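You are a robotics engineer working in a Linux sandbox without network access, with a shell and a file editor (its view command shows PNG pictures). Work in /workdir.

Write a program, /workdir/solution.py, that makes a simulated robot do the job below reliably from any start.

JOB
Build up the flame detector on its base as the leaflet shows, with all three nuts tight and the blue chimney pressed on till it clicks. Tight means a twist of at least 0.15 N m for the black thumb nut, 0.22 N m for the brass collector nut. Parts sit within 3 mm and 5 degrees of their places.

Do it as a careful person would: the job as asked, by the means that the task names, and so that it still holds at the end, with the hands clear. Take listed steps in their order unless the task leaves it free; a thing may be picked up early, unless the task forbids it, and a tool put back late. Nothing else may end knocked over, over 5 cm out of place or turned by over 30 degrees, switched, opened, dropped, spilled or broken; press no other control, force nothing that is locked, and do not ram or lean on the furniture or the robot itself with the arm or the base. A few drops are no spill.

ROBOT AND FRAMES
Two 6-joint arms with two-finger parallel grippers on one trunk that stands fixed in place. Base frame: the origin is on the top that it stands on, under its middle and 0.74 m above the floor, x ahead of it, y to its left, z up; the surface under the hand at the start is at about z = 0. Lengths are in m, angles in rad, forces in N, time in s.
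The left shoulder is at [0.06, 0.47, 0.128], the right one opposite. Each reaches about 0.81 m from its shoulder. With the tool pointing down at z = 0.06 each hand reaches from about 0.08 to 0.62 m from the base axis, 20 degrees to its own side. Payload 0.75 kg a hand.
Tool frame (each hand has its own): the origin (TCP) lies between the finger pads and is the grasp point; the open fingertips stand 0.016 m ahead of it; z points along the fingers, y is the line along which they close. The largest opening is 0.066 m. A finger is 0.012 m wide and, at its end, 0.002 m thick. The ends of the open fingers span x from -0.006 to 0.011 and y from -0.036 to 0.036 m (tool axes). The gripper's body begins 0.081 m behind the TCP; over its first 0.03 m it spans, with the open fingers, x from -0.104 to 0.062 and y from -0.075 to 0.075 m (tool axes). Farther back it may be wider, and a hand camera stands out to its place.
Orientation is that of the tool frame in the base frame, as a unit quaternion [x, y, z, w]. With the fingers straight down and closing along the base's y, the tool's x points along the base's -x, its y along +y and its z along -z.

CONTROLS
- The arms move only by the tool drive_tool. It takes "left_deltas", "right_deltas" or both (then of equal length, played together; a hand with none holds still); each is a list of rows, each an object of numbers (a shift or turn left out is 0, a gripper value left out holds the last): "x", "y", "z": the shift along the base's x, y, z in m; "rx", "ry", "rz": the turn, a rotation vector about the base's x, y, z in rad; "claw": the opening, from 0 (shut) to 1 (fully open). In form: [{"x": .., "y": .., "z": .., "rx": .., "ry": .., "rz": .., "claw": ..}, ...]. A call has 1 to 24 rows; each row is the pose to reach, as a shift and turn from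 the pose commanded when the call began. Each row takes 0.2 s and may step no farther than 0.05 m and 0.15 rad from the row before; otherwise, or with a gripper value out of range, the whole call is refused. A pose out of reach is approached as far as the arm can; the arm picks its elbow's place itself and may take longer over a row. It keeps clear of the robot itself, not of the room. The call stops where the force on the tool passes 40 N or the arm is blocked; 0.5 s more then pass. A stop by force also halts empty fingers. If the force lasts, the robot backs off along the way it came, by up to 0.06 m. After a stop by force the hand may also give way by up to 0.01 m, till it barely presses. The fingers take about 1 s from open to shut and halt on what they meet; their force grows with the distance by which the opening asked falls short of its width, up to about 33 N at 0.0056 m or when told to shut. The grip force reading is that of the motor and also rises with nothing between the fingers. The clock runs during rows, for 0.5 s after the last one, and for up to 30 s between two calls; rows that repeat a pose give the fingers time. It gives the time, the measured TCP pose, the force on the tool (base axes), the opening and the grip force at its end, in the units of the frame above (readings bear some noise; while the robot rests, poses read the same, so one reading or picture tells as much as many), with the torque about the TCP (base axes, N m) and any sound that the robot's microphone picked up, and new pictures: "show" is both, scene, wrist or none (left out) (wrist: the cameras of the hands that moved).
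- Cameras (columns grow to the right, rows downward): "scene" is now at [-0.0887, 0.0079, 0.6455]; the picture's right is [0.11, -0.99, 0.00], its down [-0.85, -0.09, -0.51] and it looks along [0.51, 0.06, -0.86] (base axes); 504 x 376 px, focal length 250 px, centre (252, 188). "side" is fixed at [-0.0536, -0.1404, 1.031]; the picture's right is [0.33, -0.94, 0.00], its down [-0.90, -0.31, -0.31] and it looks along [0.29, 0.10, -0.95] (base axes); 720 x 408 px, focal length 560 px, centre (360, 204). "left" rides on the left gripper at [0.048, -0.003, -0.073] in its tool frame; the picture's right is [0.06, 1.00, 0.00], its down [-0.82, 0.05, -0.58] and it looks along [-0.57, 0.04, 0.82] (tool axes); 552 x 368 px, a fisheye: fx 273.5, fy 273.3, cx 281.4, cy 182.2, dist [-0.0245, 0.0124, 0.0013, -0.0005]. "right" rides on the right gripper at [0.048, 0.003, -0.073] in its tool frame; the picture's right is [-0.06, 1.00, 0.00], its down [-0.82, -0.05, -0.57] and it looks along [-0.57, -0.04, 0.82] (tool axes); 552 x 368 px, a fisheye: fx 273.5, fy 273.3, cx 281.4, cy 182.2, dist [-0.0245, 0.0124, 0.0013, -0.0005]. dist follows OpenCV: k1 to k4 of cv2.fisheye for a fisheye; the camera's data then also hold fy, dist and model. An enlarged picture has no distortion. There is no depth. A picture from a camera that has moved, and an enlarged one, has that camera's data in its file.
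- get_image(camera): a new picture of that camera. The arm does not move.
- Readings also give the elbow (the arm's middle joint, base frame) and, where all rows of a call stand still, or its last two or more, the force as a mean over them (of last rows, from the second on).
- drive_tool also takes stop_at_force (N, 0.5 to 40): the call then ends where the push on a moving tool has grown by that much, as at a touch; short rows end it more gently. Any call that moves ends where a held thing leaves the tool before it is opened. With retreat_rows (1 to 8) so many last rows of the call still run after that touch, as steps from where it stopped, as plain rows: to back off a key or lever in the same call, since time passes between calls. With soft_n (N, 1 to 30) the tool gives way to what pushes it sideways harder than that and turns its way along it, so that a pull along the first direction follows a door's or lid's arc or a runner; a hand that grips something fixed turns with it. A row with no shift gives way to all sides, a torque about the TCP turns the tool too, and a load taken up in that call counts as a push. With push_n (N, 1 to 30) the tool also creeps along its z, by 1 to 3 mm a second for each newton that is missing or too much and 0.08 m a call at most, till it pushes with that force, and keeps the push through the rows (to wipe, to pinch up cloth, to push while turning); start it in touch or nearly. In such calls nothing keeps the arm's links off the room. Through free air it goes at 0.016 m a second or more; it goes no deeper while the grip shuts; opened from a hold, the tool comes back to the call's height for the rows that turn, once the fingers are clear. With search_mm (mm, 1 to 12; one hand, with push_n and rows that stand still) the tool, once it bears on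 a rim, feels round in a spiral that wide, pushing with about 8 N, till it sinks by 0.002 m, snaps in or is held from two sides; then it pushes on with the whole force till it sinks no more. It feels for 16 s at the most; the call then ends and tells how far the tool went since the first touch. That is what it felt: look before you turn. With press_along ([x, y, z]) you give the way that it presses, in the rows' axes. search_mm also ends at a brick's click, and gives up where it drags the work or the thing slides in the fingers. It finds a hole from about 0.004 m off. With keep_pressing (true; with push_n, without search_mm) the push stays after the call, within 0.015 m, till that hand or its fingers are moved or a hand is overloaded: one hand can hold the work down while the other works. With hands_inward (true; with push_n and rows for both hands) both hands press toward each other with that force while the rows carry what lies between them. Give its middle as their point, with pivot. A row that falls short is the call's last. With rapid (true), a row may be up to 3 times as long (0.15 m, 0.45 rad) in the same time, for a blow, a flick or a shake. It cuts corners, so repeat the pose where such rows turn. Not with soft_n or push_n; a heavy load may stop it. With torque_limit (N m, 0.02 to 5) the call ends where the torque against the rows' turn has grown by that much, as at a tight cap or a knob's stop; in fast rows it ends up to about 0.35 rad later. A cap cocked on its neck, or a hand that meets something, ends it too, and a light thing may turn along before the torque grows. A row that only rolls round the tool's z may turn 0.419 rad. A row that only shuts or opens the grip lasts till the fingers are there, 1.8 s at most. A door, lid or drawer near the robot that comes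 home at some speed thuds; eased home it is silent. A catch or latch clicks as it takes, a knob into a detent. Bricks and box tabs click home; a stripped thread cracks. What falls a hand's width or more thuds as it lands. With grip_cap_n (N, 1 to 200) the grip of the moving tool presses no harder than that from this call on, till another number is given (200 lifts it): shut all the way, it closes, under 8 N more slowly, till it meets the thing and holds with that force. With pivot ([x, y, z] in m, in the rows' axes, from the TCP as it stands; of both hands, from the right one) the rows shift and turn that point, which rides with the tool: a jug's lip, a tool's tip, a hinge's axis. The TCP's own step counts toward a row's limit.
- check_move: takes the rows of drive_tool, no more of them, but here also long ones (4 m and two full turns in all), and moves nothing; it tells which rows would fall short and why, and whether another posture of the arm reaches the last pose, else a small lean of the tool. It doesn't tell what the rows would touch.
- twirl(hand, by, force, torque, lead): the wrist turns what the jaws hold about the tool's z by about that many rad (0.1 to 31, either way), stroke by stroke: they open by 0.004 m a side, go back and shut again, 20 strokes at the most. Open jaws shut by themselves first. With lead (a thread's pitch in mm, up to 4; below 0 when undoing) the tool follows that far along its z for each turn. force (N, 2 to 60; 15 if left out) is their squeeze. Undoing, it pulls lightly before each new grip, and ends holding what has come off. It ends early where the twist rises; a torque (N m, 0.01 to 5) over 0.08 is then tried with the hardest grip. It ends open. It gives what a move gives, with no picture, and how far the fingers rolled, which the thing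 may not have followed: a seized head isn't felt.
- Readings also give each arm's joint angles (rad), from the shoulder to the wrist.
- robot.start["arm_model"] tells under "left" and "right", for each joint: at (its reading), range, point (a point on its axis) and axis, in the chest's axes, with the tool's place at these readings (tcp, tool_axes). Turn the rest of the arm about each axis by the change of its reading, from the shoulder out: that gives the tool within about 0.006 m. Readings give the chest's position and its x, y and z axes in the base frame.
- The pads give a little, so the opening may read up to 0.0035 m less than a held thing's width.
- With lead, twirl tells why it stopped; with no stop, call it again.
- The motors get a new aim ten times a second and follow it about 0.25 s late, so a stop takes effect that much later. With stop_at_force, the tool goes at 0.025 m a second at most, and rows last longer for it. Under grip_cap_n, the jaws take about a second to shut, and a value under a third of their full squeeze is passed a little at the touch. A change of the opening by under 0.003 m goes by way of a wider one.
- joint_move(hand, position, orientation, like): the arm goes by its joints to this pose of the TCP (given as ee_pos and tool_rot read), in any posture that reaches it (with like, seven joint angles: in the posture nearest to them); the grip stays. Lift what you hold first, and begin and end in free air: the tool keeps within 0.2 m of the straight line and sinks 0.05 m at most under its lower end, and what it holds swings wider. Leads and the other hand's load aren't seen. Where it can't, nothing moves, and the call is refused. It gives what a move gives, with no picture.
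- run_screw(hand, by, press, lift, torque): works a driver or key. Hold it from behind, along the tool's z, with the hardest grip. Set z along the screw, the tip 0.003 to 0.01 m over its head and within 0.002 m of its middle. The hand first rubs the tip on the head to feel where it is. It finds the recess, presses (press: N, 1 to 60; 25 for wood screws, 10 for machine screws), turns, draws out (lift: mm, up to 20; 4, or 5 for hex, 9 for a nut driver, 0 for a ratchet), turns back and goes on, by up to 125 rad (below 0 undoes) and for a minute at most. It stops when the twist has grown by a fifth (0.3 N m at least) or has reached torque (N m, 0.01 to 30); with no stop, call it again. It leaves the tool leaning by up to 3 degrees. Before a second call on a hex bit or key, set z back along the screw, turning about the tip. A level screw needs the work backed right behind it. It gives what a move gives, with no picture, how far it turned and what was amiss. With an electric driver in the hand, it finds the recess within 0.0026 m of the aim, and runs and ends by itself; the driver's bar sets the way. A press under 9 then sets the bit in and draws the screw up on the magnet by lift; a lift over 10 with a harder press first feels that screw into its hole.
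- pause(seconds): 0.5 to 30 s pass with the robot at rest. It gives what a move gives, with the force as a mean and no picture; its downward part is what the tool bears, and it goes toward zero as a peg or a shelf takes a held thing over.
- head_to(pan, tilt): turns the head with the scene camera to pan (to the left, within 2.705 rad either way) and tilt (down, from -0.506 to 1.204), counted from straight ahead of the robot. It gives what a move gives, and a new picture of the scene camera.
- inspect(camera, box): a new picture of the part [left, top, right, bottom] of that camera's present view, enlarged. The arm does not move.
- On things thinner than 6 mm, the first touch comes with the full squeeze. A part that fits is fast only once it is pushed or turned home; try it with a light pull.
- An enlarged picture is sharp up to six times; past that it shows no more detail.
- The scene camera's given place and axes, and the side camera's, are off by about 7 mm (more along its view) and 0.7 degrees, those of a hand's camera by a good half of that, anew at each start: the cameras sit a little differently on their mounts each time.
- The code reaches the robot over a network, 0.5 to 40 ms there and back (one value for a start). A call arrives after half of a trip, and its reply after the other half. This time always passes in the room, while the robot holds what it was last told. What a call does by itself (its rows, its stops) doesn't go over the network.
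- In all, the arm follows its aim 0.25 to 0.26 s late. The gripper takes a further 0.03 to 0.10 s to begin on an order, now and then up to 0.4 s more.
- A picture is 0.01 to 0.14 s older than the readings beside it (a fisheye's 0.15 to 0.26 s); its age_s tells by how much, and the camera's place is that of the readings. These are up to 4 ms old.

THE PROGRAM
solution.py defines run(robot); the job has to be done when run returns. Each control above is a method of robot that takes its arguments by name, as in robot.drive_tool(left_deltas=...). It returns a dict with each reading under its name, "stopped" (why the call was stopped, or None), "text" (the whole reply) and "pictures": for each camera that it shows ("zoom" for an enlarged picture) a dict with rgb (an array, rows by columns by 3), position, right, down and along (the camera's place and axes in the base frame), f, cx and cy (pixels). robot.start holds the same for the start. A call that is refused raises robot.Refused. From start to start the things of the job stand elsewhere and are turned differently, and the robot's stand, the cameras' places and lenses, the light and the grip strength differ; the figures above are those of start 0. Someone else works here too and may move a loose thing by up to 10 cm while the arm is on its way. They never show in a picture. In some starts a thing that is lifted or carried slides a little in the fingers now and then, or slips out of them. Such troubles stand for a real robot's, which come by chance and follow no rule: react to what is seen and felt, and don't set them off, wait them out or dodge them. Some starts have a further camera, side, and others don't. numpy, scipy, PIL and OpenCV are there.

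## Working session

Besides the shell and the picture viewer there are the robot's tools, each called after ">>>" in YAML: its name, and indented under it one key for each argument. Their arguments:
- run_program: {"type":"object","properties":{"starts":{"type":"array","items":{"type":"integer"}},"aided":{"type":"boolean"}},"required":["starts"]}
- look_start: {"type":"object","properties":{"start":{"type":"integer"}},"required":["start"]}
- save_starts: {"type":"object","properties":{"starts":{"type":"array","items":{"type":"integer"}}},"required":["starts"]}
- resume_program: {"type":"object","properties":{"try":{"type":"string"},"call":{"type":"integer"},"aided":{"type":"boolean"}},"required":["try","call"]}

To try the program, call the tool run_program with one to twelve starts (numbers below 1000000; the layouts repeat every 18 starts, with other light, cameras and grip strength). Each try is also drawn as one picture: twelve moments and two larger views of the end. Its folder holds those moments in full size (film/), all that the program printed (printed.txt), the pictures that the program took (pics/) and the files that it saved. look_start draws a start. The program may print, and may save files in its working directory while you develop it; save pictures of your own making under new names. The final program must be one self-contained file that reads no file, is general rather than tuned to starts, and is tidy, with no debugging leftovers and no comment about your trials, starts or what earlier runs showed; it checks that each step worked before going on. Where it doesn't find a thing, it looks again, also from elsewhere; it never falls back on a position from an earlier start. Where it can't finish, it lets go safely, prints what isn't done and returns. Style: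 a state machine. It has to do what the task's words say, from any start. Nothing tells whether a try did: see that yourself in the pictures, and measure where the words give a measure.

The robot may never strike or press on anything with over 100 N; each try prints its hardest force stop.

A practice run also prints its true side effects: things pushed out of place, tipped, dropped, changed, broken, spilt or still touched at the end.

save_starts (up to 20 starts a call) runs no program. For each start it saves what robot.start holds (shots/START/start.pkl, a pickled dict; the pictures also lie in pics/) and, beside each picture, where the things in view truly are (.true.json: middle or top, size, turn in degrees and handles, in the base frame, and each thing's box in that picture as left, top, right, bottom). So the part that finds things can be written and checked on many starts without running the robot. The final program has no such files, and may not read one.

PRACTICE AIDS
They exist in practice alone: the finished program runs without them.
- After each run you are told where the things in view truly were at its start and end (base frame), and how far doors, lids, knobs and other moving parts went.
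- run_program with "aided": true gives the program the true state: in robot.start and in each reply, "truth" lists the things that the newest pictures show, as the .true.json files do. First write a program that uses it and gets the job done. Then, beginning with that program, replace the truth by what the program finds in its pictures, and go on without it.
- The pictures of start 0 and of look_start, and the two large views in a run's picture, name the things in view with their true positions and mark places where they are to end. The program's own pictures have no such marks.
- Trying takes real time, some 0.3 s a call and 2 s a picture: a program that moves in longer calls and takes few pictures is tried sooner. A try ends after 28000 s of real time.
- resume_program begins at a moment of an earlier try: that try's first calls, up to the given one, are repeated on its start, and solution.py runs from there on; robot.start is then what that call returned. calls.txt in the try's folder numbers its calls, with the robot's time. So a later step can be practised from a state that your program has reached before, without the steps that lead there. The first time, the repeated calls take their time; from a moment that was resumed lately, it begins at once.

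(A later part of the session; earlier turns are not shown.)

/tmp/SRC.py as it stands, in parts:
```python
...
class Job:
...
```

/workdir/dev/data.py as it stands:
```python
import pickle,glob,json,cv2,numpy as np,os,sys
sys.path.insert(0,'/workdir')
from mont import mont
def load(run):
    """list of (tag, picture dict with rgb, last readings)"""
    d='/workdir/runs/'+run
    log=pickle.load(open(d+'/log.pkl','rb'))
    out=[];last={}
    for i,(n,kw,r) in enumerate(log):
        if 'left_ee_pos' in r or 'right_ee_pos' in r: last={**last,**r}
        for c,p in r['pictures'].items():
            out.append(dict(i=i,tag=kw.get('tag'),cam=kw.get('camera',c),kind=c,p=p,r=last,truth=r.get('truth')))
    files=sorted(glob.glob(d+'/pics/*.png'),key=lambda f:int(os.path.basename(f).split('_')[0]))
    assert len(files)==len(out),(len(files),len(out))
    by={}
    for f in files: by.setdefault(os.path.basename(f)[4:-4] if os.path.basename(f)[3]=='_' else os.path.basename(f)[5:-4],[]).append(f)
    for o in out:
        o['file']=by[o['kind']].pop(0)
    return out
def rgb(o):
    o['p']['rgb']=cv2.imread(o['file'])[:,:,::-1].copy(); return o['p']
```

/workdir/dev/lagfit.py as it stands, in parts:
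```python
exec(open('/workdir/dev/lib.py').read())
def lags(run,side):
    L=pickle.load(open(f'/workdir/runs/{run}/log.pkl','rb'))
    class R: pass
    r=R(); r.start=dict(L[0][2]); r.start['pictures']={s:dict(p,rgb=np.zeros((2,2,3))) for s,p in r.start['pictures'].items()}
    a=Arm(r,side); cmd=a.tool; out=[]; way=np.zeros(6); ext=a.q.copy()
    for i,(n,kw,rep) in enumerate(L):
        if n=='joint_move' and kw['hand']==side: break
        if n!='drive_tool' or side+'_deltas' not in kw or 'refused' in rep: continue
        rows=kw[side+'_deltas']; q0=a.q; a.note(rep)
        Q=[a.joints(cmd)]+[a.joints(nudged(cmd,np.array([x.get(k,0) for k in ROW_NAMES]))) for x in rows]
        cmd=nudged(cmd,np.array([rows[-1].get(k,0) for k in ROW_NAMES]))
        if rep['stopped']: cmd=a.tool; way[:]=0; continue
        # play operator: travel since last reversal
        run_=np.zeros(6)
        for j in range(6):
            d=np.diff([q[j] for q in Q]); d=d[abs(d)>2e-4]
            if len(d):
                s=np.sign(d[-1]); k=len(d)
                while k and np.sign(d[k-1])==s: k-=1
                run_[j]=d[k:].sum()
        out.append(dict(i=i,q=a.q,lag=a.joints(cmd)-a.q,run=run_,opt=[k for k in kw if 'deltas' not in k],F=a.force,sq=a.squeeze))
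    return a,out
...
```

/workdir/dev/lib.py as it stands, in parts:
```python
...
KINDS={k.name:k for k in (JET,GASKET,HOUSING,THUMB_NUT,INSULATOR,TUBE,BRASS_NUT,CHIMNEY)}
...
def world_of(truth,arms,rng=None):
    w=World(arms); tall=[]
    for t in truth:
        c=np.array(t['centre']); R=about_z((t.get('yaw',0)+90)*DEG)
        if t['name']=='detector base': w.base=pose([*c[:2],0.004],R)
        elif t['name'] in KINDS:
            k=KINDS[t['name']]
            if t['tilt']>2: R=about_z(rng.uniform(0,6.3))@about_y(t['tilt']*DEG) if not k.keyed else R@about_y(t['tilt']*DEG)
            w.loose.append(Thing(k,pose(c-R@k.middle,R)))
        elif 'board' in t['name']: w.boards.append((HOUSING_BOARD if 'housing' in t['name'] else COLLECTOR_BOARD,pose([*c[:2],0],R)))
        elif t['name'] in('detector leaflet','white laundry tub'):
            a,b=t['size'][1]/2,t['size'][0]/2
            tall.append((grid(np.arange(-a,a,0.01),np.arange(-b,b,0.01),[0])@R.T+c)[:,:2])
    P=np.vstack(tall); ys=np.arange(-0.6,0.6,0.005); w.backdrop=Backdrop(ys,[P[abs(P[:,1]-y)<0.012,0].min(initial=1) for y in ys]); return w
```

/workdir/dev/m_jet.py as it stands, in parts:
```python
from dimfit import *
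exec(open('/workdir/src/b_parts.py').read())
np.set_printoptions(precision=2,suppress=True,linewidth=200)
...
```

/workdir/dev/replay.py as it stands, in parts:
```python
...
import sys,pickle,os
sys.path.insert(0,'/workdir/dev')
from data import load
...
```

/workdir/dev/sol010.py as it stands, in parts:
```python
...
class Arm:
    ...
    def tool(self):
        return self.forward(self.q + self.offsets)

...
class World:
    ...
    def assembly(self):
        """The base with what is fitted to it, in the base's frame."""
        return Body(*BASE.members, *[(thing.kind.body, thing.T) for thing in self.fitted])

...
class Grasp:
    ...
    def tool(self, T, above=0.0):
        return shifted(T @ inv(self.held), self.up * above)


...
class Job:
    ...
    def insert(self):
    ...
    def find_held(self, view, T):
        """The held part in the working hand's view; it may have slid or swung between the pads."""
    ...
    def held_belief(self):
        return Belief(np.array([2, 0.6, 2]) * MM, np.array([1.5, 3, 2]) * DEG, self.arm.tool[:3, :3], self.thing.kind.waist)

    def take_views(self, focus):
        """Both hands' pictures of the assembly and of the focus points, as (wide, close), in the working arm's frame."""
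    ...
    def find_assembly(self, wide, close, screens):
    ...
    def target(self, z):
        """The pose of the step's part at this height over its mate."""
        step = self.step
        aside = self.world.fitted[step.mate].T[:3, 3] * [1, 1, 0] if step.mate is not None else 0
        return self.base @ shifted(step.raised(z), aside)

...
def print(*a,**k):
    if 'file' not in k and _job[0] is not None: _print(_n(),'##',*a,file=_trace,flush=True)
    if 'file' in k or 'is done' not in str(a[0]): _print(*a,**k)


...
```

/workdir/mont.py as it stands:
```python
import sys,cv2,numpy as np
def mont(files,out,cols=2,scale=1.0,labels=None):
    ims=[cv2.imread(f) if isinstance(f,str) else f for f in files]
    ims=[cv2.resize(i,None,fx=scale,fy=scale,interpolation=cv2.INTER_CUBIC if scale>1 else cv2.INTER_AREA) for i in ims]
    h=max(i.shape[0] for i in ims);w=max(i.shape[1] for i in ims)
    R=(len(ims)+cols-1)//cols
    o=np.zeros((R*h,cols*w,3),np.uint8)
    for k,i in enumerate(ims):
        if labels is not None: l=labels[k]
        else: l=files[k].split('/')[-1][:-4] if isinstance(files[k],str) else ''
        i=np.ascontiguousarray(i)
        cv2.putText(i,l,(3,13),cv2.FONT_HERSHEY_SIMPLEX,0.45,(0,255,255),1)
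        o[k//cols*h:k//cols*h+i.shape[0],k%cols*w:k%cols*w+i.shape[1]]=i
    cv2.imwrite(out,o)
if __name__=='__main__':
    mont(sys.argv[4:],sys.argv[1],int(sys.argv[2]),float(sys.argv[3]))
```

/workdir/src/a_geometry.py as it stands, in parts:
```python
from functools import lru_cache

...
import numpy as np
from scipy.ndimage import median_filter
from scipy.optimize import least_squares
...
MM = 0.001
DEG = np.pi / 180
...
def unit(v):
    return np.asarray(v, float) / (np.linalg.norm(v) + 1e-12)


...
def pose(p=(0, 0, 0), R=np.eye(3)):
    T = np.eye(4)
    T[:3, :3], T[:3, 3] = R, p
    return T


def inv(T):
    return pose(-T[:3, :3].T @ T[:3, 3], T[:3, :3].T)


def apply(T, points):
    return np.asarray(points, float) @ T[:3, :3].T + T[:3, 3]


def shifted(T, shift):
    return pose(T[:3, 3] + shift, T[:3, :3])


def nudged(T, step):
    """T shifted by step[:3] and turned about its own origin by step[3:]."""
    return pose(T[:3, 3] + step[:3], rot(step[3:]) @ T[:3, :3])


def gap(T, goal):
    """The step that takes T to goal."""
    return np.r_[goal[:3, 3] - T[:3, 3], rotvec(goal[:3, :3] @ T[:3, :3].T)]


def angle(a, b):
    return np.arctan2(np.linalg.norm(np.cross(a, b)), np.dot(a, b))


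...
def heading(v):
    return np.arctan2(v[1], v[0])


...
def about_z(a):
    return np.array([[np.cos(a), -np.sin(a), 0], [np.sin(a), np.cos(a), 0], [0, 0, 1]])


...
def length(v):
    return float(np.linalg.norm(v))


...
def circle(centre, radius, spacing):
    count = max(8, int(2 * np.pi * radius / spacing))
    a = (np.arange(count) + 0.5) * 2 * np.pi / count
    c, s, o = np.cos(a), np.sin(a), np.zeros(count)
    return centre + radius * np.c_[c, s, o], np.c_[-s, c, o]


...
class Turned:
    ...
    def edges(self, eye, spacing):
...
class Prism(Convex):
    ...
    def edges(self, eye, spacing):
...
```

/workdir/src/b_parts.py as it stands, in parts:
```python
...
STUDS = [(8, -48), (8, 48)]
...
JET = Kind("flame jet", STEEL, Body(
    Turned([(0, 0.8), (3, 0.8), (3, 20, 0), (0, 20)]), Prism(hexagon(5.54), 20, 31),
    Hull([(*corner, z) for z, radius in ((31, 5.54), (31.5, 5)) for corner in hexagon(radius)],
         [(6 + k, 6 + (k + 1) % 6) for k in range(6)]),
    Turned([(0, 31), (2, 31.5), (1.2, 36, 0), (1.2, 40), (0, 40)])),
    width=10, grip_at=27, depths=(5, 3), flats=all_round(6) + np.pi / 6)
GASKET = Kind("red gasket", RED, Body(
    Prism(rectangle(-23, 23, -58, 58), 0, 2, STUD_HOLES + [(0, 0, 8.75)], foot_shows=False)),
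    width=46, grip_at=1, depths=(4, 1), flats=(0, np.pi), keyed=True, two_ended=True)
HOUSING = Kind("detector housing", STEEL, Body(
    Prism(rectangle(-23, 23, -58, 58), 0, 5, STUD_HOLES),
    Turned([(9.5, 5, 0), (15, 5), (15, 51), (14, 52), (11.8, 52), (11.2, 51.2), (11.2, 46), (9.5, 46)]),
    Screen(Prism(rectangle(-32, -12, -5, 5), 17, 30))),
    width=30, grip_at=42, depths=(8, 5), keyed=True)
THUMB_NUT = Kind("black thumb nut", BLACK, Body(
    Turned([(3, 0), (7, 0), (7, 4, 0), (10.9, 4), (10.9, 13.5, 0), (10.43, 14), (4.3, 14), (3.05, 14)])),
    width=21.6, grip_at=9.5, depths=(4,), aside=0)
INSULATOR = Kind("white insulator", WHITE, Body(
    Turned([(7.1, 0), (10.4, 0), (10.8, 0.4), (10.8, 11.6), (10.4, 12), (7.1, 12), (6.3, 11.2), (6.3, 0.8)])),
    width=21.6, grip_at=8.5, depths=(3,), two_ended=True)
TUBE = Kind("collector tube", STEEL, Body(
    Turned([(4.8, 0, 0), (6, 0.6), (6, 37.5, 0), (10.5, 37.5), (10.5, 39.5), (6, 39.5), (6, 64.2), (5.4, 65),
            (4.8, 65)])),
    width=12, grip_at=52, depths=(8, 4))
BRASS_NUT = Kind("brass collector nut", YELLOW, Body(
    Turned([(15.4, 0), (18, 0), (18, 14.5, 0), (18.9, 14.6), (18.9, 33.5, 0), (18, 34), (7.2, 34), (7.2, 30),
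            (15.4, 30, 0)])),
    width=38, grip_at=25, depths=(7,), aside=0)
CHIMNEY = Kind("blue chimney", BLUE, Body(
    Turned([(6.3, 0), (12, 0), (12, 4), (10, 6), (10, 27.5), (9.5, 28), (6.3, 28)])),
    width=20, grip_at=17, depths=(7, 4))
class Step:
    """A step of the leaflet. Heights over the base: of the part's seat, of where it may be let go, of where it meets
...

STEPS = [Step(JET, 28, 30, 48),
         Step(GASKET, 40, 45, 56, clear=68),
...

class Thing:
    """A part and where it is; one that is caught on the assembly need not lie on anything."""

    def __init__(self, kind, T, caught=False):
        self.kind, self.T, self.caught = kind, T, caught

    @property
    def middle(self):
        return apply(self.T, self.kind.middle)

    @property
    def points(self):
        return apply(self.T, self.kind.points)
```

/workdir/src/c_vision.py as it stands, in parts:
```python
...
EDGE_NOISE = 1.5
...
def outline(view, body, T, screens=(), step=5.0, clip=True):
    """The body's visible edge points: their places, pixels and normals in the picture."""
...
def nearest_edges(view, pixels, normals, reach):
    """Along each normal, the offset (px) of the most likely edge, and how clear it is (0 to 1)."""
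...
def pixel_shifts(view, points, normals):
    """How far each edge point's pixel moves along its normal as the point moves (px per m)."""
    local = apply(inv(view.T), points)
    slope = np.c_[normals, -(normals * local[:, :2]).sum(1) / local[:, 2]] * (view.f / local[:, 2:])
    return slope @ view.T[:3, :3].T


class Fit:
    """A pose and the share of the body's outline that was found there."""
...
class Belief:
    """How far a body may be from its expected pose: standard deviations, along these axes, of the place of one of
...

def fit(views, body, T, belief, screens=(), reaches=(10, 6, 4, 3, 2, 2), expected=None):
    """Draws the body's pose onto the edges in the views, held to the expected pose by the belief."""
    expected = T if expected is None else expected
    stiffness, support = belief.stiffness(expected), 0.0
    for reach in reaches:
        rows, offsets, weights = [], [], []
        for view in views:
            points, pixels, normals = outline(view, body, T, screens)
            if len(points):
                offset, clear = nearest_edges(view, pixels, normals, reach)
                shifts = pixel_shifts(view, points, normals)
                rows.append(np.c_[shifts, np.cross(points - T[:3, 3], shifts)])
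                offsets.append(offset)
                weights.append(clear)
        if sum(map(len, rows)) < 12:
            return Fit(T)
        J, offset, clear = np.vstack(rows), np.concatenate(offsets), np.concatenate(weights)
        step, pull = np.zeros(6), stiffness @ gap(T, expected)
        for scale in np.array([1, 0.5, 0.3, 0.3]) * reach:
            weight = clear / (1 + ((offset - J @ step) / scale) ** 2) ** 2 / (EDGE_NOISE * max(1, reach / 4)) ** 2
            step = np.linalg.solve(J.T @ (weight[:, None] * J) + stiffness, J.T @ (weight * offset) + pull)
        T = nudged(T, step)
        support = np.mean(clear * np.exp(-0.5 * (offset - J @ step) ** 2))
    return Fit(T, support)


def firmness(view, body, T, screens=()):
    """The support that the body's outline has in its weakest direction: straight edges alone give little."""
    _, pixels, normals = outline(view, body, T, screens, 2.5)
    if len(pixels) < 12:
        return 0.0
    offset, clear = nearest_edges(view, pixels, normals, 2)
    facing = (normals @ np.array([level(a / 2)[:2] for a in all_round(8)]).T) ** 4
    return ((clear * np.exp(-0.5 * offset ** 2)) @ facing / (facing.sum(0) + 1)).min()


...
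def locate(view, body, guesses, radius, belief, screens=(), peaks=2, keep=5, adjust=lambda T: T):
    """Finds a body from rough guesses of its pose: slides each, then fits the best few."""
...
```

```bash
cd /workdir; grep -v "roll M" runs/010_start11/trace.txt | cut -c1-190 | awk '$1>=300' | grep -E "obs|placed|==|##|push" | head -150 | cut -c1-170
```

```text
302 obs [0.52] p [-21.8   8.8 120.4] tilt 7.8 change [ 0.1 -0.2 -0. ] [0.1 0.1 0.1] TRUE [-24.  15. 118.] yaw -89 tilt 8 base [255.  62.] -90
312   push [  -1.1   -0.5 -104.7] went [ -3.1   2.8 -92.6] F [ 0.2 -0.9  0.7] w 28.5 [] TRUE [-31.  24.  49.] yaw -89 tilt 11 base [255.  62.] -90
314 obs [0.49] p [-27.7  20.   51.1] tilt 11.3 change [-0.1  0.2 -0.1] [-0.1 -0.1 -0.1] TRUE [-31.  24.  49.] yaw -89 tilt 11 base [255.  62.] -90
317 obs [0.49] p [-28.7  24.2  71.1] tilt 9.3 change [-0. -0.  0.] [ 0. -0. -0.] TRUE [-32.  28.  71.] yaw -89 tilt 9 base [255.  62.] -90
317 == SET_DOWN 2 left t 473.8
319   push [ -0.  -0. -32.] went [  1.3  -1.  -23.9] F [-0.1  0.2 -1.1] w 28.5 ['stopped in row 19 (left hand): the force on the tool changed by as much as was asked; the
322 == CHOOSE 2 left t 489.6
324 == PICK 2 left t 493.9
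328   push [  0.1   0.  -22.7] went [  0.8   0.1 -21.8] F [ 0.  -0.6  2. ] w 45.2 [] TRUE [-162.  196.   -4.] yaw -120 tilt 0 base [255.  62.] -90
330 == CARRY 2 left t 509.4
331 == INSERT 2 left t 509.4
334 obs [0.5] p [ 0.6 -7.5 83.1] tilt 1.3 change [ 0.1 -0.1 -0.1] [ 0.1  0.1 -0. ] TRUE [-1. -7. 81.] yaw -91 tilt 1 base [255.  62.] -90
338 obs [0.55] p [ 0.6  0.5 58. ] tilt 0.1 change [ 0.1 -0.1 -0.3] [ 0.1 -0.1  0.1] TRUE [-1.  1. 56.] yaw -90 tilt 1 base [255.  62.] -90
348   push [ -0.   -0.  -19.2] went [-0.3  0.1 -9.6] F [ 0.9 -2.2  1.8] w 28.1 ['stopped in row 13 (left hand): the force on the tool changed by as much as was asked; the
349   push [-0.  -0.  -9.6] went [-0.3  0.3 -5. ] F [-0.1 -0.5  1.4] w 28.1 [] TRUE [-1.  1. 43.] yaw -90 tilt 1 base [255.  62.] -90
351 obs [0.61] p [ 0.9  0.6 44.2] tilt 0.4 change [-0.2  0.3  0.4] [-0.3  0.1 -0.1] TRUE [-1.  1. 43.] yaw -90 tilt 1 base [255.  62.] -90
354 == CHECK 2 left t 557.3
356 placed [0.69, 0.65] 0.65 p [ 0.8  0.2 41.4] tilt 0.4 TRUE [-1.  1. 40.] yaw -90 tilt 0 base [255.  62.] -90
356 ## Step 3 is done: the detector housing is in its place.
356 == CHOOSE 3 left t 557.3
359 == PICK 3 right t 567.7
365   push [  0.   -0.  -13.2] went [ -0.8  -0.3 -11.4] F [-0.1  1.1  2.5] w 37.0 [] TRUE [-117. -160.   -4.] yaw -28 tilt 0 base [255.  62.] -90
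367 == CARRY 3 right t 584.9
368 == INSERT 3 right t 584.9
373 obs [0.72, 0.54, (0.53, 0.5)] p [  8.5 -43.5  74.7] tilt 2.0 change [ 0.1  0.  -0. ] [-0.1  0.1 -0. ] TRUE [  9. -43.  73.] yaw -28 tilt 2 base [255.  62.] -90
386   push [  0.1  -0.1 -10. ] went [-0.3  0.1 -2.8] F [-1.1 -0.6 -0.5] w 20.6 ['stopped in row 8 (right hand): the force on the tool changed by as much as was asked; the
387   push [ 0.  -0.1 -7.2] went [-1.2 -0.9  0.3] F [-2.6 -5.4 -1. ] w 20.6 ['stopped in row 8 (right hand): the force on the tool changed by as much as was asked; the ']
391 obs [0.75, 0.53, (0.62, 0.61)] p [  8.1 -46.2  56.9] tilt 0.3 change [-0.1 -0.   0.6] [-0.1 -0.3 -0. ] TRUE [  7. -46.  56.] yaw -20 tilt 0 base [254.  60.] -91
396 obs [0.76, 0.53, (0.57, 0.51)] p [  8.1 -46.8  67.5] tilt 0.5 change [ 0.   0.  -0.1] [ 0.1 -0.   0. ] TRUE [  7. -47.  68.] yaw -20 tilt 1 base [254.  60.] -91
410   push [ 0.1 -0.1 -8. ] went [ 0.1 -0.8 -6. ] F [-1.8 -4.9 -4.6] w 20.4 ['stopped in row 8 (right hand): the force on the tool changed by as much as was asked; the ']
414 obs [0.74, 0.52, (0.62, 0.61)] p [  8.1 -48.4  54.9] tilt 0.2 change [ 0.2  0.  -0. ] [-0.2 -0.2 -0. ] TRUE [  7. -49.  54.] yaw -19 tilt 0 base [254.  60.] -91
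419 obs [0.73, 0.53, (0.59, 0.53)] p [  7.9 -49.7  66. ] tilt 0.5 change [-0.1 -0.   0.1] [ 0.1 -0.2  0. ] TRUE [  7. -50.  67.] yaw -19 tilt 1 base [254.  60.] -91
425   push [ 0.  -0.1 -6.9] went [-0.1 -0.5 -4.7] F [-3.4 -6.4 -1.7] w 20.4 ['stopped in row 7 (right hand): the force on the tool changed by as much as was asked; the ']
429 obs [0.74, 0.52, (0.61, 0.6)] p [  8.1 -48.4  54.9] tilt 0.1 change [-0. -0. -0.] [ 0.1 -0.1  0. ] TRUE [  7. -49.  54.] yaw -18 tilt 0 base [254.  60.] -91
434 obs [0.74, 0.54, (0.58, 0.51)] p [  8.1 -48.9  69.2] tilt 0.3 change [-0.1 -0.   0.1] [-0.  -0.2 -0. ] TRUE [  7. -49.  70.] yaw -18 tilt 1 base [254.  60.] -91
439   push [ 0.  -0.1 -8.8] went [ 0.2 -0.4 -6.6] F [ 0.3  0.3 -3.1] w 20.4 ['stopped in row 7 (right hand): the force on the tool changed by as much as was asked; the ']
443 obs [0.76, 0.52, (0.6, 0.6)] p [  8.1 -48.5  54.9] tilt 0.1 change [ 0.2  0.1 -0.1] [-0.3 -0.3 -0. ] TRUE [  7. -48.  54.] yaw -18 tilt 0 base [254.  60.] -91
448 obs [0.77, 0.53, (0.58, 0.53)] p [  8.3 -48.5  65.8] tilt 0.2 change [-0.4 -0.   0.2] [ 0.1 -1.3  0. ] TRUE [  6. -48.  67.] yaw -18 tilt 1 base [253.  58.] -92
448 == SET_DOWN 3 right t 695.0
450   push [ -0.   -0.  -31.4] went [ -1.4  -1.8 -23.8] F [-2.9 -4.8  0.2] w 20.4 ['stopped in row 20 (right hand): the force on the tool changed by as much as was asked;
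453 == CHOOSE 3 right t 712.2
455 == PICK 3 right t 717.9
460   push [  0.   -0.  -12.3] went [ -1.3  -0.8 -12.4] F [0.1 0.8 2.3] w 36.9 [] TRUE [  14. -406.   -4.] yaw 117 tilt 0 base [253.  58.] -92
462 == CARRY 3 right t 732.9
463 == INSERT 3 right t 732.9
469 obs [0.72, 0.52, (0.58, 0.57)] p [ 14.7 -47.7  70.2] tilt 1.3 change [ 0.  0. -0.] [-0.1 -0.  -0. ] TRUE [ 13. -48.  69.] yaw 146 tilt 1 base [253.  58.] -92
483   push [ 0.1 -0.  -7.2] went [ 0.1 -0.8 -3.2] F [-1.2 -1.  -2.4] w 20.3 ['stopped in row 6 (right hand): the force on the tool changed by as much as was asked; the ']
484   push [ 0. -0. -4.] went [-0.4 -0.  -0. ] F [ 0.  -1.3  2.8] w 20.3 [] TRUE [  6. -48.  54.] yaw 141 tilt 0 base [253.  59.] -92
488 obs [0.74, 0.53, (0.62, 0.61)] p [  7.7 -48.1  54.9] tilt 0.3 change [-0.5  0.   0.2] [-0.1 -0.6 -0. ] TRUE [  6. -48.  54.] yaw 141 tilt 0 base [253.  59.] -92
493 obs [0.73, 0.53, (0.65, 0.62)] p [  6.6 -51.7  60.2] tilt 1.1 change [ 0.1  0.  -0.1] [0. 0. 0.] TRUE [  5. -52.  61.] yaw 141 tilt 1 base [253.  59.] -92
500   push [ 0.  -0.  -6.7] went [-0.3  0.2 -3.9] F [-1.7 -4.  -4.8] w 20.2 ['stopped in row 7 (right hand): the force on the tool changed by as much as was asked; the ']
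504 obs [0.73, 0.52, (0.63, 0.62)] p [  8.  -48.2  55. ] tilt 0.3 change [-0.1  0.   0. ] [-0.1 -0.2 -0. ] TRUE [  6. -49.  54.] yaw 141 tilt 0 base [253.  59.] -92
509 obs [0.72, 0.53, (0.61, 0.55)] p [  7.3 -50.7  65.1] tilt 1.1 change [ 0.1 -0.  -0.1] [0.1 0.2 0. ] TRUE [  5. -51.  65.] yaw 141 tilt 1 base [253.  59.] -92
518   push [ 0. -0. -6.] went [-0.1 -0.6 -2.4] F [-2.2 -5.6 -1.4] w 20.2 ['stopped in row 7 (right hand): the force on the tool changed by as much as was asked; the '] TR
519   push [ 0.  -0.  -3.6] went [ 0.  -0.2  0.2] F [-1.1 -1.   0.4] w 20.2 [] TRUE [  6. -49.  54.] yaw 142 tilt 0 base [253.  59.] -92
523 obs [0.72, 0.52, (0.63, 0.62)] p [  8.  -48.7  55.3] tilt 0.1 change [-0.6  0.1  0.3] [-0.3 -0.3 -0. ] TRUE [  6. -49.  54.] yaw 142 tilt 0 base [253.  59.] -92
528 obs [0.73, 0.53, (0.63, 0.6)] p [  8.2 -49.   63.8] tilt 0.6 change [-0.  -0.   0.1] [-0.   0.1 -0. ] TRUE [  6. -49.  65.] yaw 142 tilt 1 base [253.  59.] -92
534   push [ 0.  -0.1 -7.5] went [-0.1 -0.5 -5.7] F [-1.1 -3.7 -4.1] w 20.0 ['stopped in row 8 (right hand): the force on the tool changed by as much as was asked; the ']
538 obs [0.71, 0.51, (0.62, 0.61)] p [  8.2 -48.1  55. ] tilt 0.5 change [-0.5  0.1 -0. ] [-0.1 -0.6  0. ] TRUE [  6. -48.  54.] yaw 140 tilt 0 base [253.  58.] -93
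543 obs [0.72, 0.53, (0.62, 0.56)] p [  7.6 -50.5  64.3] tilt 0.7 change [-0.  -0.   0.1] [0.1 0.1 0. ] TRUE [  5. -50.  64.] yaw 140 tilt 1 base [253.  58.] -93
543 == SET_DOWN 3 right t 839.4
545   push [ -0.   -0.  -32.3] went [ -1.6  -1.2 -26.1] F [-0.5 -1.2  0.4] w 20.0 ['stopped in row 21 (right hand): the force on the tool changed by as much as was asked;
548 == CHOOSE 3 right t 858.0
552 == PICK 3 left t 870.5
559   push [ -0.1  -0.  -12.3] went [ -0.9  -0.1 -14.2] F [0.7 1.5 2. ] w 36.9 [] TRUE [-100.  -17.   -4.] yaw 172 tilt 0 base [253.  58.] -93
561 == CARRY 3 right t 895.0
562 == INSERT 3 right t 895.0
567 obs [0.76, 0.52, (0.55, 0.52)] p [ 10.6 -44.1  82.9] tilt 2.4 change [ 0.1  0.  -0.1] [-0.1  0.1 -0. ] TRUE [  8. -44.  81.] yaw 125 tilt 2 base [253.  58.] -93
582   push [ 0.  -0.1 -8.8] went [-0.2 -0.1 -4.4] F [-0.8 -2.2 -4.5] w 20.7 ['stopped in row 8 (right hand): the force on the tool changed by as much as was asked; the ']
583   push [ 0.  -0.  -4.4] went [-0.8 -0.1  2. ] F [-1.3 -1.5  1.3] w 20.7 [] TRUE [  6. -48.  56.] yaw 123 tilt 0 base [253.  58.] -93
587 obs [0.73, 0.51, (0.61, 0.61)] p [  8.3 -48.2  56.8] tilt 0.3 change [-0.4 -0.1  0.3] [ 0.3 -0.6  0. ] TRUE [  5. -48.  56.] yaw 123 tilt 0 base [253.  58.] -93
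592 obs [0.73, 0.51, (0.61, 0.6)] p [  7.4 -50.4  62.7] tilt 0.7 change [ 0.   0.  -0.1] [-0.1 -0.  -0. ] TRUE [  4. -50.  62.] yaw 123 tilt 1 base [253.  58.] -93
596   push [ 0.1 -0.1 -7.9] went [ 0.   0.  -4.6] F [ 0.9  1.4 -1.8] w 20.7 ['stopped in row 7 (right hand): the force on the tool changed by as much as was asked; the ']
600 obs [0.74, 0.51, (0.61, 0.61)] p [  8.2 -48.4  55. ] tilt 0.1 change [-0.  0.  0.] [-0.3  0.2 -0. ] TRUE [  5. -48.  54.] yaw 123 tilt 0 base [253.  58.] -93
605 obs [0.5, 0.5, (0.58, 0.51)] p [ 12.1 -47.2  78.2] tilt 1.1 change [-0.3 -0.   0.1] [ 0.  -1.4  0. ] TRUE [  4. -47.  65.] yaw 124 tilt 1 base [250.  55.] -95
621   push [ 0.1 -0.1 -6.3] went [-0.1  0.   0.2] F [-1.  -2.7  0.6] w 17.5 ['stopped in row 6 (right hand): the force on the tool changed by as much as was asked; the ']
625 obs [0.72, 0.48, (0.0, 0.05)] p [  9.6 -42.8  44.9] tilt 1.0 change [0. 0. 0.] [0. 0. 0.] TRUE [  1. -46.  57.] yaw 133 tilt 5 base [247.  50.] -98
630 obs [0.67, 0.49, (0.0, 0.06)] p [  9.8 -44.5  62.5] tilt 1.4 change [0. 0. 0.] [0. 0. 0.] TRUE [  1. -47.  76.] yaw 133 tilt 4 base [247.  50.] -98
649   push [ 0.1 -0.  -7.9] went [-0.9 -0.2 -7.4] F [-0.4  0.5  2.3] w 17.5 [] TRUE [ -2. -50.  65.] yaw 133 tilt 5 base [247.  50.] -98
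653 obs [0.69, 0.48, (0.0, 0.07)] p [  6.3 -47.2  53.1] tilt 0.7 change [0. 0. 0.] [0. 0. 0.] TRUE [ -2. -50.  65.] yaw 133 tilt 5 base [247.  50.] -98
656 == CHECK 3 right t 1044.6
660 placed [0.66, 0.48] 0.05 p [  7.1 -47.7  54.3] tilt 0.8 TRUE [ -7. -52.  50.] yaw 120 tilt 57 base [247.  50.] -98
665 placed [0.6, 0.49] 0.06 p [  8.7 -47.2  47.3] tilt 3.3 TRUE [ -7. -52.  50.] yaw 120 tilt 57 base [247.  50.] -98
665 == SURVEY 3 right t 1050.7
678 == CHOOSE 3 right t 1064.5
684 == PICK 3 left t 1079.2
688 ## Step 4: the black thumb nut is no longer where it was.
688 == RECOVER 3 right t 1091.8
690 == CHECK 3 right t 1094.6
694 placed [0.62, 0.49] 0.05 p [  8.  -47.9  48.1] tilt 1.6 TRUE [ -7. -52.  50.] yaw 120 tilt 57 base [247.  50.] -98
699 placed [0.61, 0.49] 0.07 p [  8.9 -49.4  53.3] tilt 6.5 TRUE [ -7. -52.  50.] yaw 120 tilt 57 base [247.  50.] -98
699 == SURVEY 3 right t 1101.1
712 == CHOOSE 3 right t 1114.3
718 == PICK 3 left t 1129.3
722 ## Step 4: the black thumb nut is no longer where it was.
722 == RECOVER 3 right t 1141.8
724 == CHECK 3 right t 1144.7
728 placed [0.62, 0.49] 0.05 p [  7.9 -48.   47.9] tilt 0.8 TRUE [ -7. -52.  50.] yaw 120 tilt 57 base [247.  50.] -98
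733 placed [0.62, 0.49] 0.06 p [  9.  -49.3  53.4] tilt 5.5 TRUE [ -7. -52.  50.] yaw 120 tilt 57 base [247.  50.] -98
733 == SURVEY 3 right t 1151.2
746 == CHOOSE 3 right t 1165.0
749 == PICK 3 left t 1173.2
754 ## Step 4: the black thumb nut is no longer where it was.
754 == RECOVER 3 right t 1188.0
756 == CHECK 3 right t 1190.8
760 placed [0.67, 0.49] 0.04 p [  8.  -49.3  53.2] tilt 4.3 TRUE [ -7. -52.  50.] yaw 120 tilt 57 base [247.  50.] -98
765 placed [0.6, 0.48] 0.05 p [  8.  -47.6  47.4] tilt 2.6 TRUE [ -7. -52.  50.] yaw 120 tilt 57 base [247.  50.] -98
765 == SURVEY 3 right t 1196.1
778 == CHOOSE 3 right t 1209.5
784 == PICK 3 left t 1224.6
791   push [  0.   -0.  -20.4] went [ -0.5   1.1 -20.3] F [-0.2  0.5  2.4] w 36.9 [] TRUE [ -7. -52.  50.] yaw 120 tilt 57 base [247.  50.] -98
793 == CARRY 3 right t 1251.4
794 == INSERT 3 right t 1251.4
800 obs [0.46, 0.48, (0.67, 0.58)] p [ 12.2 -42.2  84. ] tilt 1.2 change [ 0.3  0.  -0.5] [ 0.   0.1 -0. ] TRUE [  5. -45.  82.] yaw -14 tilt 2 base [247.  50.] -98
805   push [ 0.1 -0.1 -9. ] went [ 0.3  0.6 -3.8] F [ 0.8  1.6 -2.5] w 20.5 ['stopped in row 6 (right hand): the force on the tool changed by as much as was asked; the ']
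806   push [ 0.1 -0.  -5.2] went [0. 0. 0.] F [-0.5  0.8  3.7] w 20.5 [] TRUE [  1. -49.  54.] yaw -12 tilt 0 base [247.  50.] -98
810 obs [0.58, 0.48, (0.64, 0.57)] p [  8.3 -48.9  55.7] tilt 0.7 change [-0.8  0.   0.8] [-0.4 -0.   0.3] TRUE [  1. -49.  54.] yaw -12 tilt 0 base [247.  50.] -98
815 obs [0.55, 0.47, (0.65, 0.57)] p [  7.7 -50.   58.2] tilt 0.2 change [-1.1  0.1  0.5] [-0.1 -1.9  0.1] TRUE [ -1. -51.  56.] yaw -12 tilt 0 base [247.  49.] -98
827   push [ 0.1 -0.  -7. ] went [-0.1 -0.3 -1.5] F [-1.9 -3.5  2.5] w 20.4 ['stopped in row 6 (right hand): the force on the tool changed by as much as was asked; the ']
828   push [ 0.  -0.  -5.5] went [-0.1 -0.   0.1] F [-0.2 -1.4  0.9] w 20.4 [] TRUE [  1. -48.  54.] yaw -12 tilt 0 base [246.  48.] -99
832 obs [0.59, 0.5, (0.64, 0.6)] p [  8.2 -48.3  55.7] tilt 0.6 change [-0.4 -0.   0.7] [-0.2 -0.1  0.1] TRUE [  1. -48.  54.] yaw -12 tilt 0 base [246.  48.] -99
837 obs [0.59, 0.49, (0.64, 0.63)] p [  8.2 -48.6  58.2] tilt 1.8 change [-1.8  0.   0.9] [-0.1 -3.5  0.1] TRUE [  0. -51.  57.] yaw -12 tilt 2 base [246.  48.] -99
854   push [ 0.1 -0.  -6.5] went [ 0.1 -0.5 -1.5] F [-0.1 -0.1  0.9] w 20.0 ['stopped in row 6 (right hand): the force on the tool changed by as much as was asked; the ']
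855   push [ 0. -0. -5.] went [-0.   0.  -0.1] F [ 0.9  0.2 -0.2] w 20.0 ['stopped in row 5 (right hand): the force on the tool changed by as much as was asked; the '] TR
859 obs [0.57, 0.47, (0.65, 0.56)] p [  8.2 -48.7  56.1] tilt 0.6 change [-0.5  0.1  0.6] [-0.2 -0.5  0.2] TRUE [  0. -48.  54.] yaw -11 tilt 0 base [246.  47.] -99
864 obs [0.41, 0.47, (0.66, 0.55)] p [  8.2 -50.2  61.7] tilt 1.1 change [-0.4 -0.   0.1] [ 0.1 -1.9 -0. ] TRUE [  0. -47.  60.] yaw -11 tilt 1 base [244.  42.] -101
883   push [ 0.1  0.1 -7.9] went [-0.1  0.   0.1] F [ 0.1  0.3 -0.8] w 20.1 ['stopped in row 5 (right hand): the force on the tool changed by as much as was asked; the ']
887 obs [0.41, 0.43, (0.67, 0.59)] p [  8.4 -49.3  57.8] tilt 1.0 change [ 3.5 -0.  -0.5] [ 0.1  0.2 -0. ] TRUE [ -1. -48.  54.] yaw -9 tilt 0 base [242.  37.] -101
892 obs [0.44, 0.42, (0.66, 0.57)] p [  9.4 -49.7  58.9] tilt 0.8 change [-0.3 -0.   0.3] [ 0.1 -1.1 -0. ] TRUE [ -2. -49.  59.] yaw -9 tilt 1 base [241.  35.] -102
892 == SET_DOWN 3 right t 1390.5
894   push [ -0.  -0. -34.] went [  1.5   1.5 -27.6] F [1.  0.1 1.3] w 20.1 ['stopped in row 21 (right hand): the force on the tool changed by as much as was asked; the']
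897 == CHOOSE 3 right t 1409.2
901 == PICK 3 left t 1421.1
905   push [  0.1  -0.  -14. ] went [  0.6   0.5 -13.9] F [-1.1 -1.2  1.7] w 36.7 [] TRUE [-108.  -50.   -4.] yaw 15 tilt 0 base [241.  35.] -102
907 == CARRY 3 left t 1434.1
908 == INSERT 3 left t 1434.1
914 obs [0.47, 0.5, (0.56, 0.46)] p [  9.2 -52.   83.7] tilt 0.9 change [ 0.5 -0.  -0.5] [ 0.1  0.8 -0. ] TRUE [ -3. -53.  82.] yaw 33 tilt 2 base [241.  35.] -102
928   push [ 0.1 -0.1 -9.8] went [ 0.6  0.4 -5.2] F [ 0.7 -4.6  1.2] w 20.2 ['stopped in row 7 (left hand): the force on the tool changed by as much as was asked; the c']
929   push [ 0.  -0.  -4.6] went [-0. -0.  0.] F [-0.6  1.8  0.8] w 20.2 [] TRUE [ -2. -49.  54.] yaw 34 tilt 0 base [240.  35.] -102
933 obs [0.41, 0.52, (0.56, 0.49)] p [  8.5 -47.6  55.8] tilt 1.4 change [ 0.5 -0.1  0. ] [ 0.4  1.1 -0. ] TRUE [ -2. -49.  54.] yaw 34 tilt 0 base [240.  35.] -102
938 obs [0.54, 0.46, (0.55, 0.46)] p [ 10.2 -45.8  59.7] tilt 1.1 change [-0.7  0.1  2. ] [-0.4 -1.7  0. ] TRUE [  0. -46.  58.] yaw 33 tilt 1 base [239.  36.] -103
946   push [ 0.1 -0.  -5.9] went [ 0.1 -0.1 -1.3] F [ 1.  -1.5  2. ] w 20.2 ['stopped in row 6 (left hand): the force on the tool changed by as much as was asked; the c']
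950 obs [0.52, 0.47, (0.58, 0.5)] p [  8.9 -48.   55.3] tilt 0.8 change [ 0.1 -0.2  1.2] [ 1.   0.4 -0. ] TRUE [ -3. -48.  54.] yaw 33 tilt 0 base [239.  36.] -103
955 obs [0.43, 0.52, (0.57, 0.41)] p [  8.9 -47.7  61.3] tilt 0.6 change [-0.6 -0.   0.1] [ 0.3 -2.5 -0. ] TRUE [ -3. -49.  65.] yaw 32 tilt 2 base [237.  37.] -104
959   push [ 0.  -0.2 -9.2] went [ 0.3 -0.9 -8.7] F [ 0.3 -1.5  1.7] w 20.2 ['stopped in row 10 (left hand): the force on the tool changed by as much as was asked; the ']
963 obs [0.52, 0.55, (0.59, 0.55)] p [  8.9 -48.   55.9] tilt 6.0 change [1.6 0.1 0.4] [-0.7  6.6  0.1] TRUE [ -4. -49.  55.] yaw 33 tilt 6 base [238.  37.] -104
968 obs [0.53, 0.55, (0.6, 0.44)] p [  7.5 -45.9  60.2] tilt 6.9 change [ 0.   0.  -0.1] [-0. -0.  0.] TRUE [ -5. -47.  64.] yaw 33 tilt 7 base [238.  37.] -104
978   push [ 0.1 -0.  -8.3] went [ 0.7 -0.8 -7.9] F [ 0.2 -1.4  6. ] w 20.2 [] TRUE [ -4. -49.  54.] yaw 33 tilt 0 base [237.  37.] -104
982 obs [0.56, 0.54, (0.6, 0.49)] p [  8.6 -48.7  55. ] tilt 0.2 change [-0.6 -0.1  0.6] [ 0.5 -0.1 -0.1] TRUE [ -4. -49.  54.] yaw 33 tilt 0 base [237.  37.] -104
987 obs [0.55, 0.56, (0.6, 0.44)] p [  8.3 -48.5  55.3] tilt 0.5 change [-0.1 -0.1 -0.2] [ 0.4 -1.2 -0.1] TRUE [ -5. -48.  59.] yaw 33 tilt 0 base [235.  40.] -106
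```

```bash
cd /workdir; python3 - <<'EOF'
import re
p='src/c_vision.py'; s=open(p).read()
a=s.index('def fit(views'); b=s.index('def firmness')
new='''def edge_rows(view, body, T, screens, reach):
    """For the body's edge points: the places, how their pixels move with them, and the nearest edges."""
    points, pixels, normals = outline(view, body, T, screens)
    if not len(points):
        return points, points, np.zeros(0), np.zeros(0)
    return points, pixel_shifts(view, points, normals), *nearest_edges(view, pixels, normals, reach)


def moving(points, shifts, T):
    """How the pixels move with a step of this pose."""
    return np.c_[shifts, np.cross(points - T[:3, 3], shifts)]


def robust_step(J, offset, clear, stiffness, pull, reach):
    """The step that best explains the offsets, and how well each edge point agrees with it."""
    step = np.zeros(len(pull))
    for scale in np.array([1, 0.5, 0.3, 0.3]) * reach:
        weight = clear / (1 + ((offset - J @ step) / scale) ** 2) ** 2 / (EDGE_NOISE * max(1, reach / 4)) ** 2
        step = np.linalg.solve(J.T @ (weight[:, None] * J) + stiffness, J.T @ (weight * offset) + pull)
    return step, clear * np.exp(-0.5 * (offset - J @ step) ** 2)


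def fit(views, body, T, belief, screens=(), reaches=(10, 6, 4, 3, 2, 2), expected=None):
    """Draws the body's pose onto the edges in the views, held to the expected pose by the belief."""
    expected = T if expected is None else expected
    stiffness, support = belief.stiffness(expected), 0.0
    for reach in reaches:
        points, shifts, offset, clear = map(np.concatenate, zip(*[edge_rows(view, body, T, screens, reach)
                                                                  for view in views]))
        if len(points) < 12:
            return Fit(T)
        step, agreed = robust_step(moving(points, shifts, T), offset, clear, stiffness,
                                   stiffness @ gap(T, expected), reach)
        T, support = nudged(T, step), agreed.mean()
    return Fit(T, support)


def fit_pair(own, watching, bodies, poses, beliefs, screens, reaches):
    """Fits two bodies at once in the views of two cameras. The third pose carries the watching camera, whose place is
    known only roughly. Gives a fit for each pose; the last one has the support of both bodies."""
    expected, mounts = poses, [inv(poses[2]) @ view.T for view in watching]
    stiffness = block_diag(*[belief.stiffness(T) for belief, T in zip(beliefs, expected)])
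    for reach in reaches:
        rows = []
        for view in own + [view.placed(poses[2] @ mount) for view, mount in zip(watching, mounts)]:
            for k in (0, 1):
                points, shifts, offset, clear = edge_rows(view, bodies[k], poses[k],
                                                          [*screens, (bodies[1 - k], poses[1 - k])], reach)
                J = np.zeros((len(points), 18))
                J[:, 6 * k:6 * k + 6] = moving(points, shifts, poses[k])
                J[:, 12:] = -moving(points, shifts, poses[2]) * (view not in own)
                rows.append((J, offset, clear, np.full(len(points), k)))
        J, offset, clear, owner = map(np.concatenate, zip(*rows))
        step, agreed = robust_step(J, offset, clear, stiffness,
                                   stiffness @ np.concatenate([gap(*pair) for pair in zip(poses, expected)]), reach)
        poses = [nudged(T, part) for T, part in zip(poses, step.reshape(3, 6))]
    return [Fit(T, agreed[which].sum() / max(which.sum(), 30)) for T, which in zip(poses, (owner == 0, owner == 1, owner >= 0))]


'''
s=s[:a]+new+s[b:]
s=s.replace('''    @property
    def eye(self):''','''    def placed(self, T):
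        """The same picture with its camera at another pose."""
        view = copy(self)
        view.T = T
        return view

    @property
    def eye(self):''')
open(p,'w').write(s)
p='src/a_geometry.py'; s=open(p).read()
s=s.replace('from functools import lru_cache','from copy import copy\nfrom functools import lru_cache').replace('from scipy.ndimage','from scipy.linalg import block_diag\nfrom scipy.ndimage')
open(p,'w').write(s)
p='src/b_parts.py'; s=open(p).read()
s=s.replace("(11.2, 46), (9.5, 46)","(11.2, 48), (9.5, 48)")
a=s.index('STEPS = ['); b=s.index('class Thing')
s=s[:a]+'''STEPS = [Step(JET, 28, 29, 48),
         Step(GASKET, 40, 45, 56, clear=68),
         Step(HOUSING, 42, 42, 56, clear=68),
         Step(THUMB_NUT, 47.5, 54.5, 56, place=STUDS[0], twist=0.15),
         Step(THUMB_NUT, 47.5, 54.5, 56, place=STUDS[1], twist=0.15),
         Step(INSULATOR, 90, 91, 94, mate=2),
         Step(TUBE, 64.5, 65, 102, mate=5),
         Step(INSULATOR, 104, 105, 129.5, mate=6),
         Step(BRASS_NUT, 86, 91, 99.5, clear=129.5, mate=2, twist=0.22),
         Step(CHIMNEY, 120, 121, 129.5, mate=6, clicks=True)]


'''+s[b:]
open(p,'w').write(s)
EOF
cat > dev/obs.py <<'EOF'
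"""harness: rebuilds a Job at a dumped observation"""
exec(open('/workdir/dev/lib.py').read())
sys.path.insert(0,'/workdir/dev')
from data import load
class Rp:
    class Refused(Exception): pass
    def __init__(s,run):
        s.LOG=pickle.load(open(f'/workdir/runs/{run}/log.pkl','rb')); s.FILES={(o['i'],o['kind']):o['file'] for o in load(run)}; s.i=0; s.start=s.reply(0)
        s.states=pickle.load(open(f'/workdir/runs/{run}/states.pkl','rb'))
    def reply(s,i):
        r=dict(s.LOG[i][2]); r['pictures']={c:dict(p,rgb=cv2.imread(s.FILES[i,c])[:,:,::-1].copy()) for c,p in r['pictures'].items()}; return r
    def inspect(s,camera,box):
        c=[i for i in range(s.i+1,s.end+1) if s.LOG[i][0]=='inspect' and s.LOG[i][1]['camera']==camera]
        return s.reply(min(c,key=lambda i:np.abs(np.array(s.LOG[i][1]['box'])-box).sum()))
    def job(s,st):
        j=Job(s); s.i,s.end=st['i'],st['end']
        for a,d in zip(j.arms,st['arms']): a.__dict__.update(d)
        if st['side']=='right': j.arm,j.other=j.other,j.arm
        j.link,j.base,j.world.base,j.held=st['link'],st['base'],st['wbase'],st['held']
        j.world.fitted=[Thing(KINDS[n],T) for n,T in st['fitted']]; j.thing=Thing(j.step.kind,st['thing']); return j
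    def truth(s,st,kind,near):
        """the part's middle in the base's frame, yaw, tilt"""
        for i in range(st['end'],st['i']-1,-1):
            tr=s.LOG[i][2].get('truth') or []; b=[t for t in tr if t['name']=='detector base']; p=[t for t in tr if t['name']==kind.name]
            if b and p:
                B=pose([*b[0]['centre'][:2],0.004],about_z((b[0]['yaw']+90)*DEG)); t=min(p,key=lambda t:length(apply(inv(B),t['centre'])-near))
                return apply(inv(B),t['centre']),t['yaw']-b[0]['yaw'],t['tilt']
def draw(view,items,screens=()):
    im=view.rgb[:,:,::-1].copy()
    for k,(body,T) in enumerate(items):
        _,px,n=outline(view,body,T,[*screens,*items[:k],*items[k+1:]],step=5)
        if len(px)==0: continue
        off,cl=nearest_edges(view,px,n,2)
        for p,o,c in zip(px,off,cl): cv2.circle(im,(int(p[0]*16),int(p[1]*16)),12,(0,255,0) if c>0.4 and abs(o)<1 else (0,0,255),-1,cv2.LINE_AA,4)
    return im
EOF
cat > dev/t_obs.py <<'EOF'
exec(open('/workdir/dev/obs.py').read())
R=Rp('010_start11'); ims=[]
def observe(self,T):
    arm,step,kind=self.arm,self.step,self.step.kind
    views = self.take_views(np.vstack([apply(T, kind.points), self.target(step.entry - 4 * MM)[:3, 3]]))
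    hand=arm.hand(); A=self.world.assembly()
    found=self.find_held(views[0][1],T)
    own,watched=[self.find_assembly(w,w,[hand,(kind.body,found.T)]) for w,c in views]
    ov,wv=[[w] if w is c else [w,c] for w,c in views]
    starts=[own.T]
    if kind.keyed:
        seen=locate(wv[-1],kind.body,[found.T],10*MM,Belief(3*MM,DEG),[hand,(A,watched.T)])
        ray=unit(seen.T[:3,3]-wv[0].eye)
        starts+=[shifted(found.T@inv(seen.T)@watched.T,ray*a*MM) for a in(-4,0,4)]
    fits=[]
    for B in starts:
        w=[v.placed(B@inv(watched.T)@v.T) for v in wv]
        fits.append(fit_pair(ov,w,(A,kind.body),[B,found.T,B],[Belief(4*MM,1.5*DEG),self.held_belief(),Belief(4*MM,1.5*DEG)],[hand],(8,6,4,3,2,2))+[B])
    b,p,w,B=max(fits,key=lambda f:f[2].support)
    self.dbg=(round(own.support,2),round(watched.support,2),[round(float(f[2].support),2) for f in fits],round(b.support,2),round(p.support,2))
    self.ims=[draw(v,[(A,b.T),(kind.body,p.T)],[hand]) for v in (ov[-1],wv[-1].placed(w.T@inv(watched.T)@wv[-1].T))]
    return inv(b.T)@p.T
sel=[int(a) for a in sys.argv[1:]]
for st in R.states:
    if st['end'] not in sel: continue
    j=R.job(st); k=j.step.kind; t0=time.process_time()
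    T=observe(j,j.arm.tool@j.held); m=apply(T,k.middle); t=R.truth(st,k,m)
    print(st['end'],k.name[-8:],'old',(apply(st['old'],k.middle)-t[0])/MM,'new',(m-t[0])/MM,'yaw %.1f/%d tilt %.1f/%d'%(heading(T[:3,0])/DEG,t[1],angle(T[:3,2],Z)/DEG,t[2]),*[np.array(x).round(2).tolist() for x in j.dbg],'cpu %.1f'%(time.process_time()-t0))
    ims+=j.ims
ims=[cv2.resize(i,(460,460),interpolation=cv2.INTER_AREA) for i in ims[:8]]
cv2.imwrite('/tmp/m.png',np.vstack([np.hstack(ims[i:i+4]) for i in range(0,len(ims)-3,4)]))
EOF
python3 dev/t_obs.py 109 117 127 130 138 148 151 334 338 351
```

```text
109 d gasket old [0.  0.1 0.4] new [0.4 0.7 0.3] yaw -0.1/0 tilt 0.8/1 0.78 0.62 [0.7, 0.7, 0.7, 0.67] 0.62 0.79 cpu 1.4
117 d gasket old [-0.8 -2.4  0.7] new [0.2 0.2 0.4] yaw -0.1/0 tilt 0.6/0 0.64 0.51 [0.62, 0.56, 0.58, 0.59] 0.5 0.78 cpu 1.3
127 d gasket old [-1.9 -5.3  1.3] new [-0.1 -0.4  0.1] yaw -0.7/-1 tilt 0.8/1 0.64 0.5 [0.61, 0.57, 0.57, 0.58] 0.48 0.79 cpu 1.1
130 d gasket old [-2.6 -5.4 -0.7] new [-1.3 -1.6 -2.2] yaw -0.2/-1 tilt 3.2/3 0.71 0.57 [0.59, 0.61, 0.6, 0.6] 0.56 0.67 cpu 1.1
138 d gasket old [-2.  -5.1  1.2] new [-0.   0.2  0. ] yaw -0.2/0 tilt 0.6/1 0.6 0.51 [0.61, 0.58, 0.58, 0.58] 0.48 0.79 cpu 1.1
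148 d gasket old [-2.2 -4.4  1.6] new [-0.   1.3  0. ] yaw -0.4/0 tilt 0.5/1 0.67 0.51 [0.63, 0.59, 0.58, 0.58] 0.52 0.8 cpu 1.1
151 d gasket old [ -3.8 -11.3   2.5] new [-0.7 -3.1 -2.1] yaw -0.2/-1 tilt 2.0/2 0.6 0.57 [0.6, 0.61, 0.61, 0.61] 0.55 0.69 cpu 1.1
334  housing old [ 1.3 -0.   2.1] new [1.4 0.1 1.8] yaw -0.4/-1 tilt 1.2/1 0.63 0.5 [0.58, 0.58, 0.58, 0.55] 0.53 0.63 cpu 1.4
338  housing old [ 1.6 -0.5  2. ] new [ 1.7 -0.4  1.8] yaw 0.0/0 tilt 0.1/1 0.67 0.54 [0.61, 0.61, 0.61, 0.59] 0.58 0.63 cpu 1.4
351  housing old [ 1.9 -0.6  1.2] new [ 1.8 -0.7  1.4] yaw -0.0/0 tilt 0.3/1 0.76 0.61 [0.66, 0.66, 0.66, 0.61] 0.65 0.67 cpu 1.4
```

```bash
cd /workdir; python3 dev/t_obs.py 130 151 148 338
```

```text
130 d gasket old [-2.6 -5.4 -0.7] new [-1.3 -1.6 -2.2] yaw -0.2/-1 tilt 3.2/3 0.71 0.57 [0.59, 0.61, 0.6, 0.6] 0.56 0.67 cpu 1.2
148 d gasket old [-2.2 -4.4  1.6] new [-0.   1.3  0. ] yaw -0.4/0 tilt 0.5/1 0.67 0.51 [0.63, 0.59, 0.58, 0.58] 0.52 0.8 cpu 1.3
151 d gasket old [ -3.8 -11.3   2.5] new [-0.7 -3.1 -2.1] yaw -0.2/-1 tilt 2.0/2 0.6 0.57 [0.6, 0.61, 0.61, 0.61] 0.55 0.69 cpu 1.2
338  housing old [ 1.6 -0.5  2. ] new [ 1.7 -0.4  1.8] yaw 0.0/0 tilt 0.1/1 0.67 0.54 [0.61, 0.61, 0.61, 0.59] 0.58 0.63 cpu 1.4
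```

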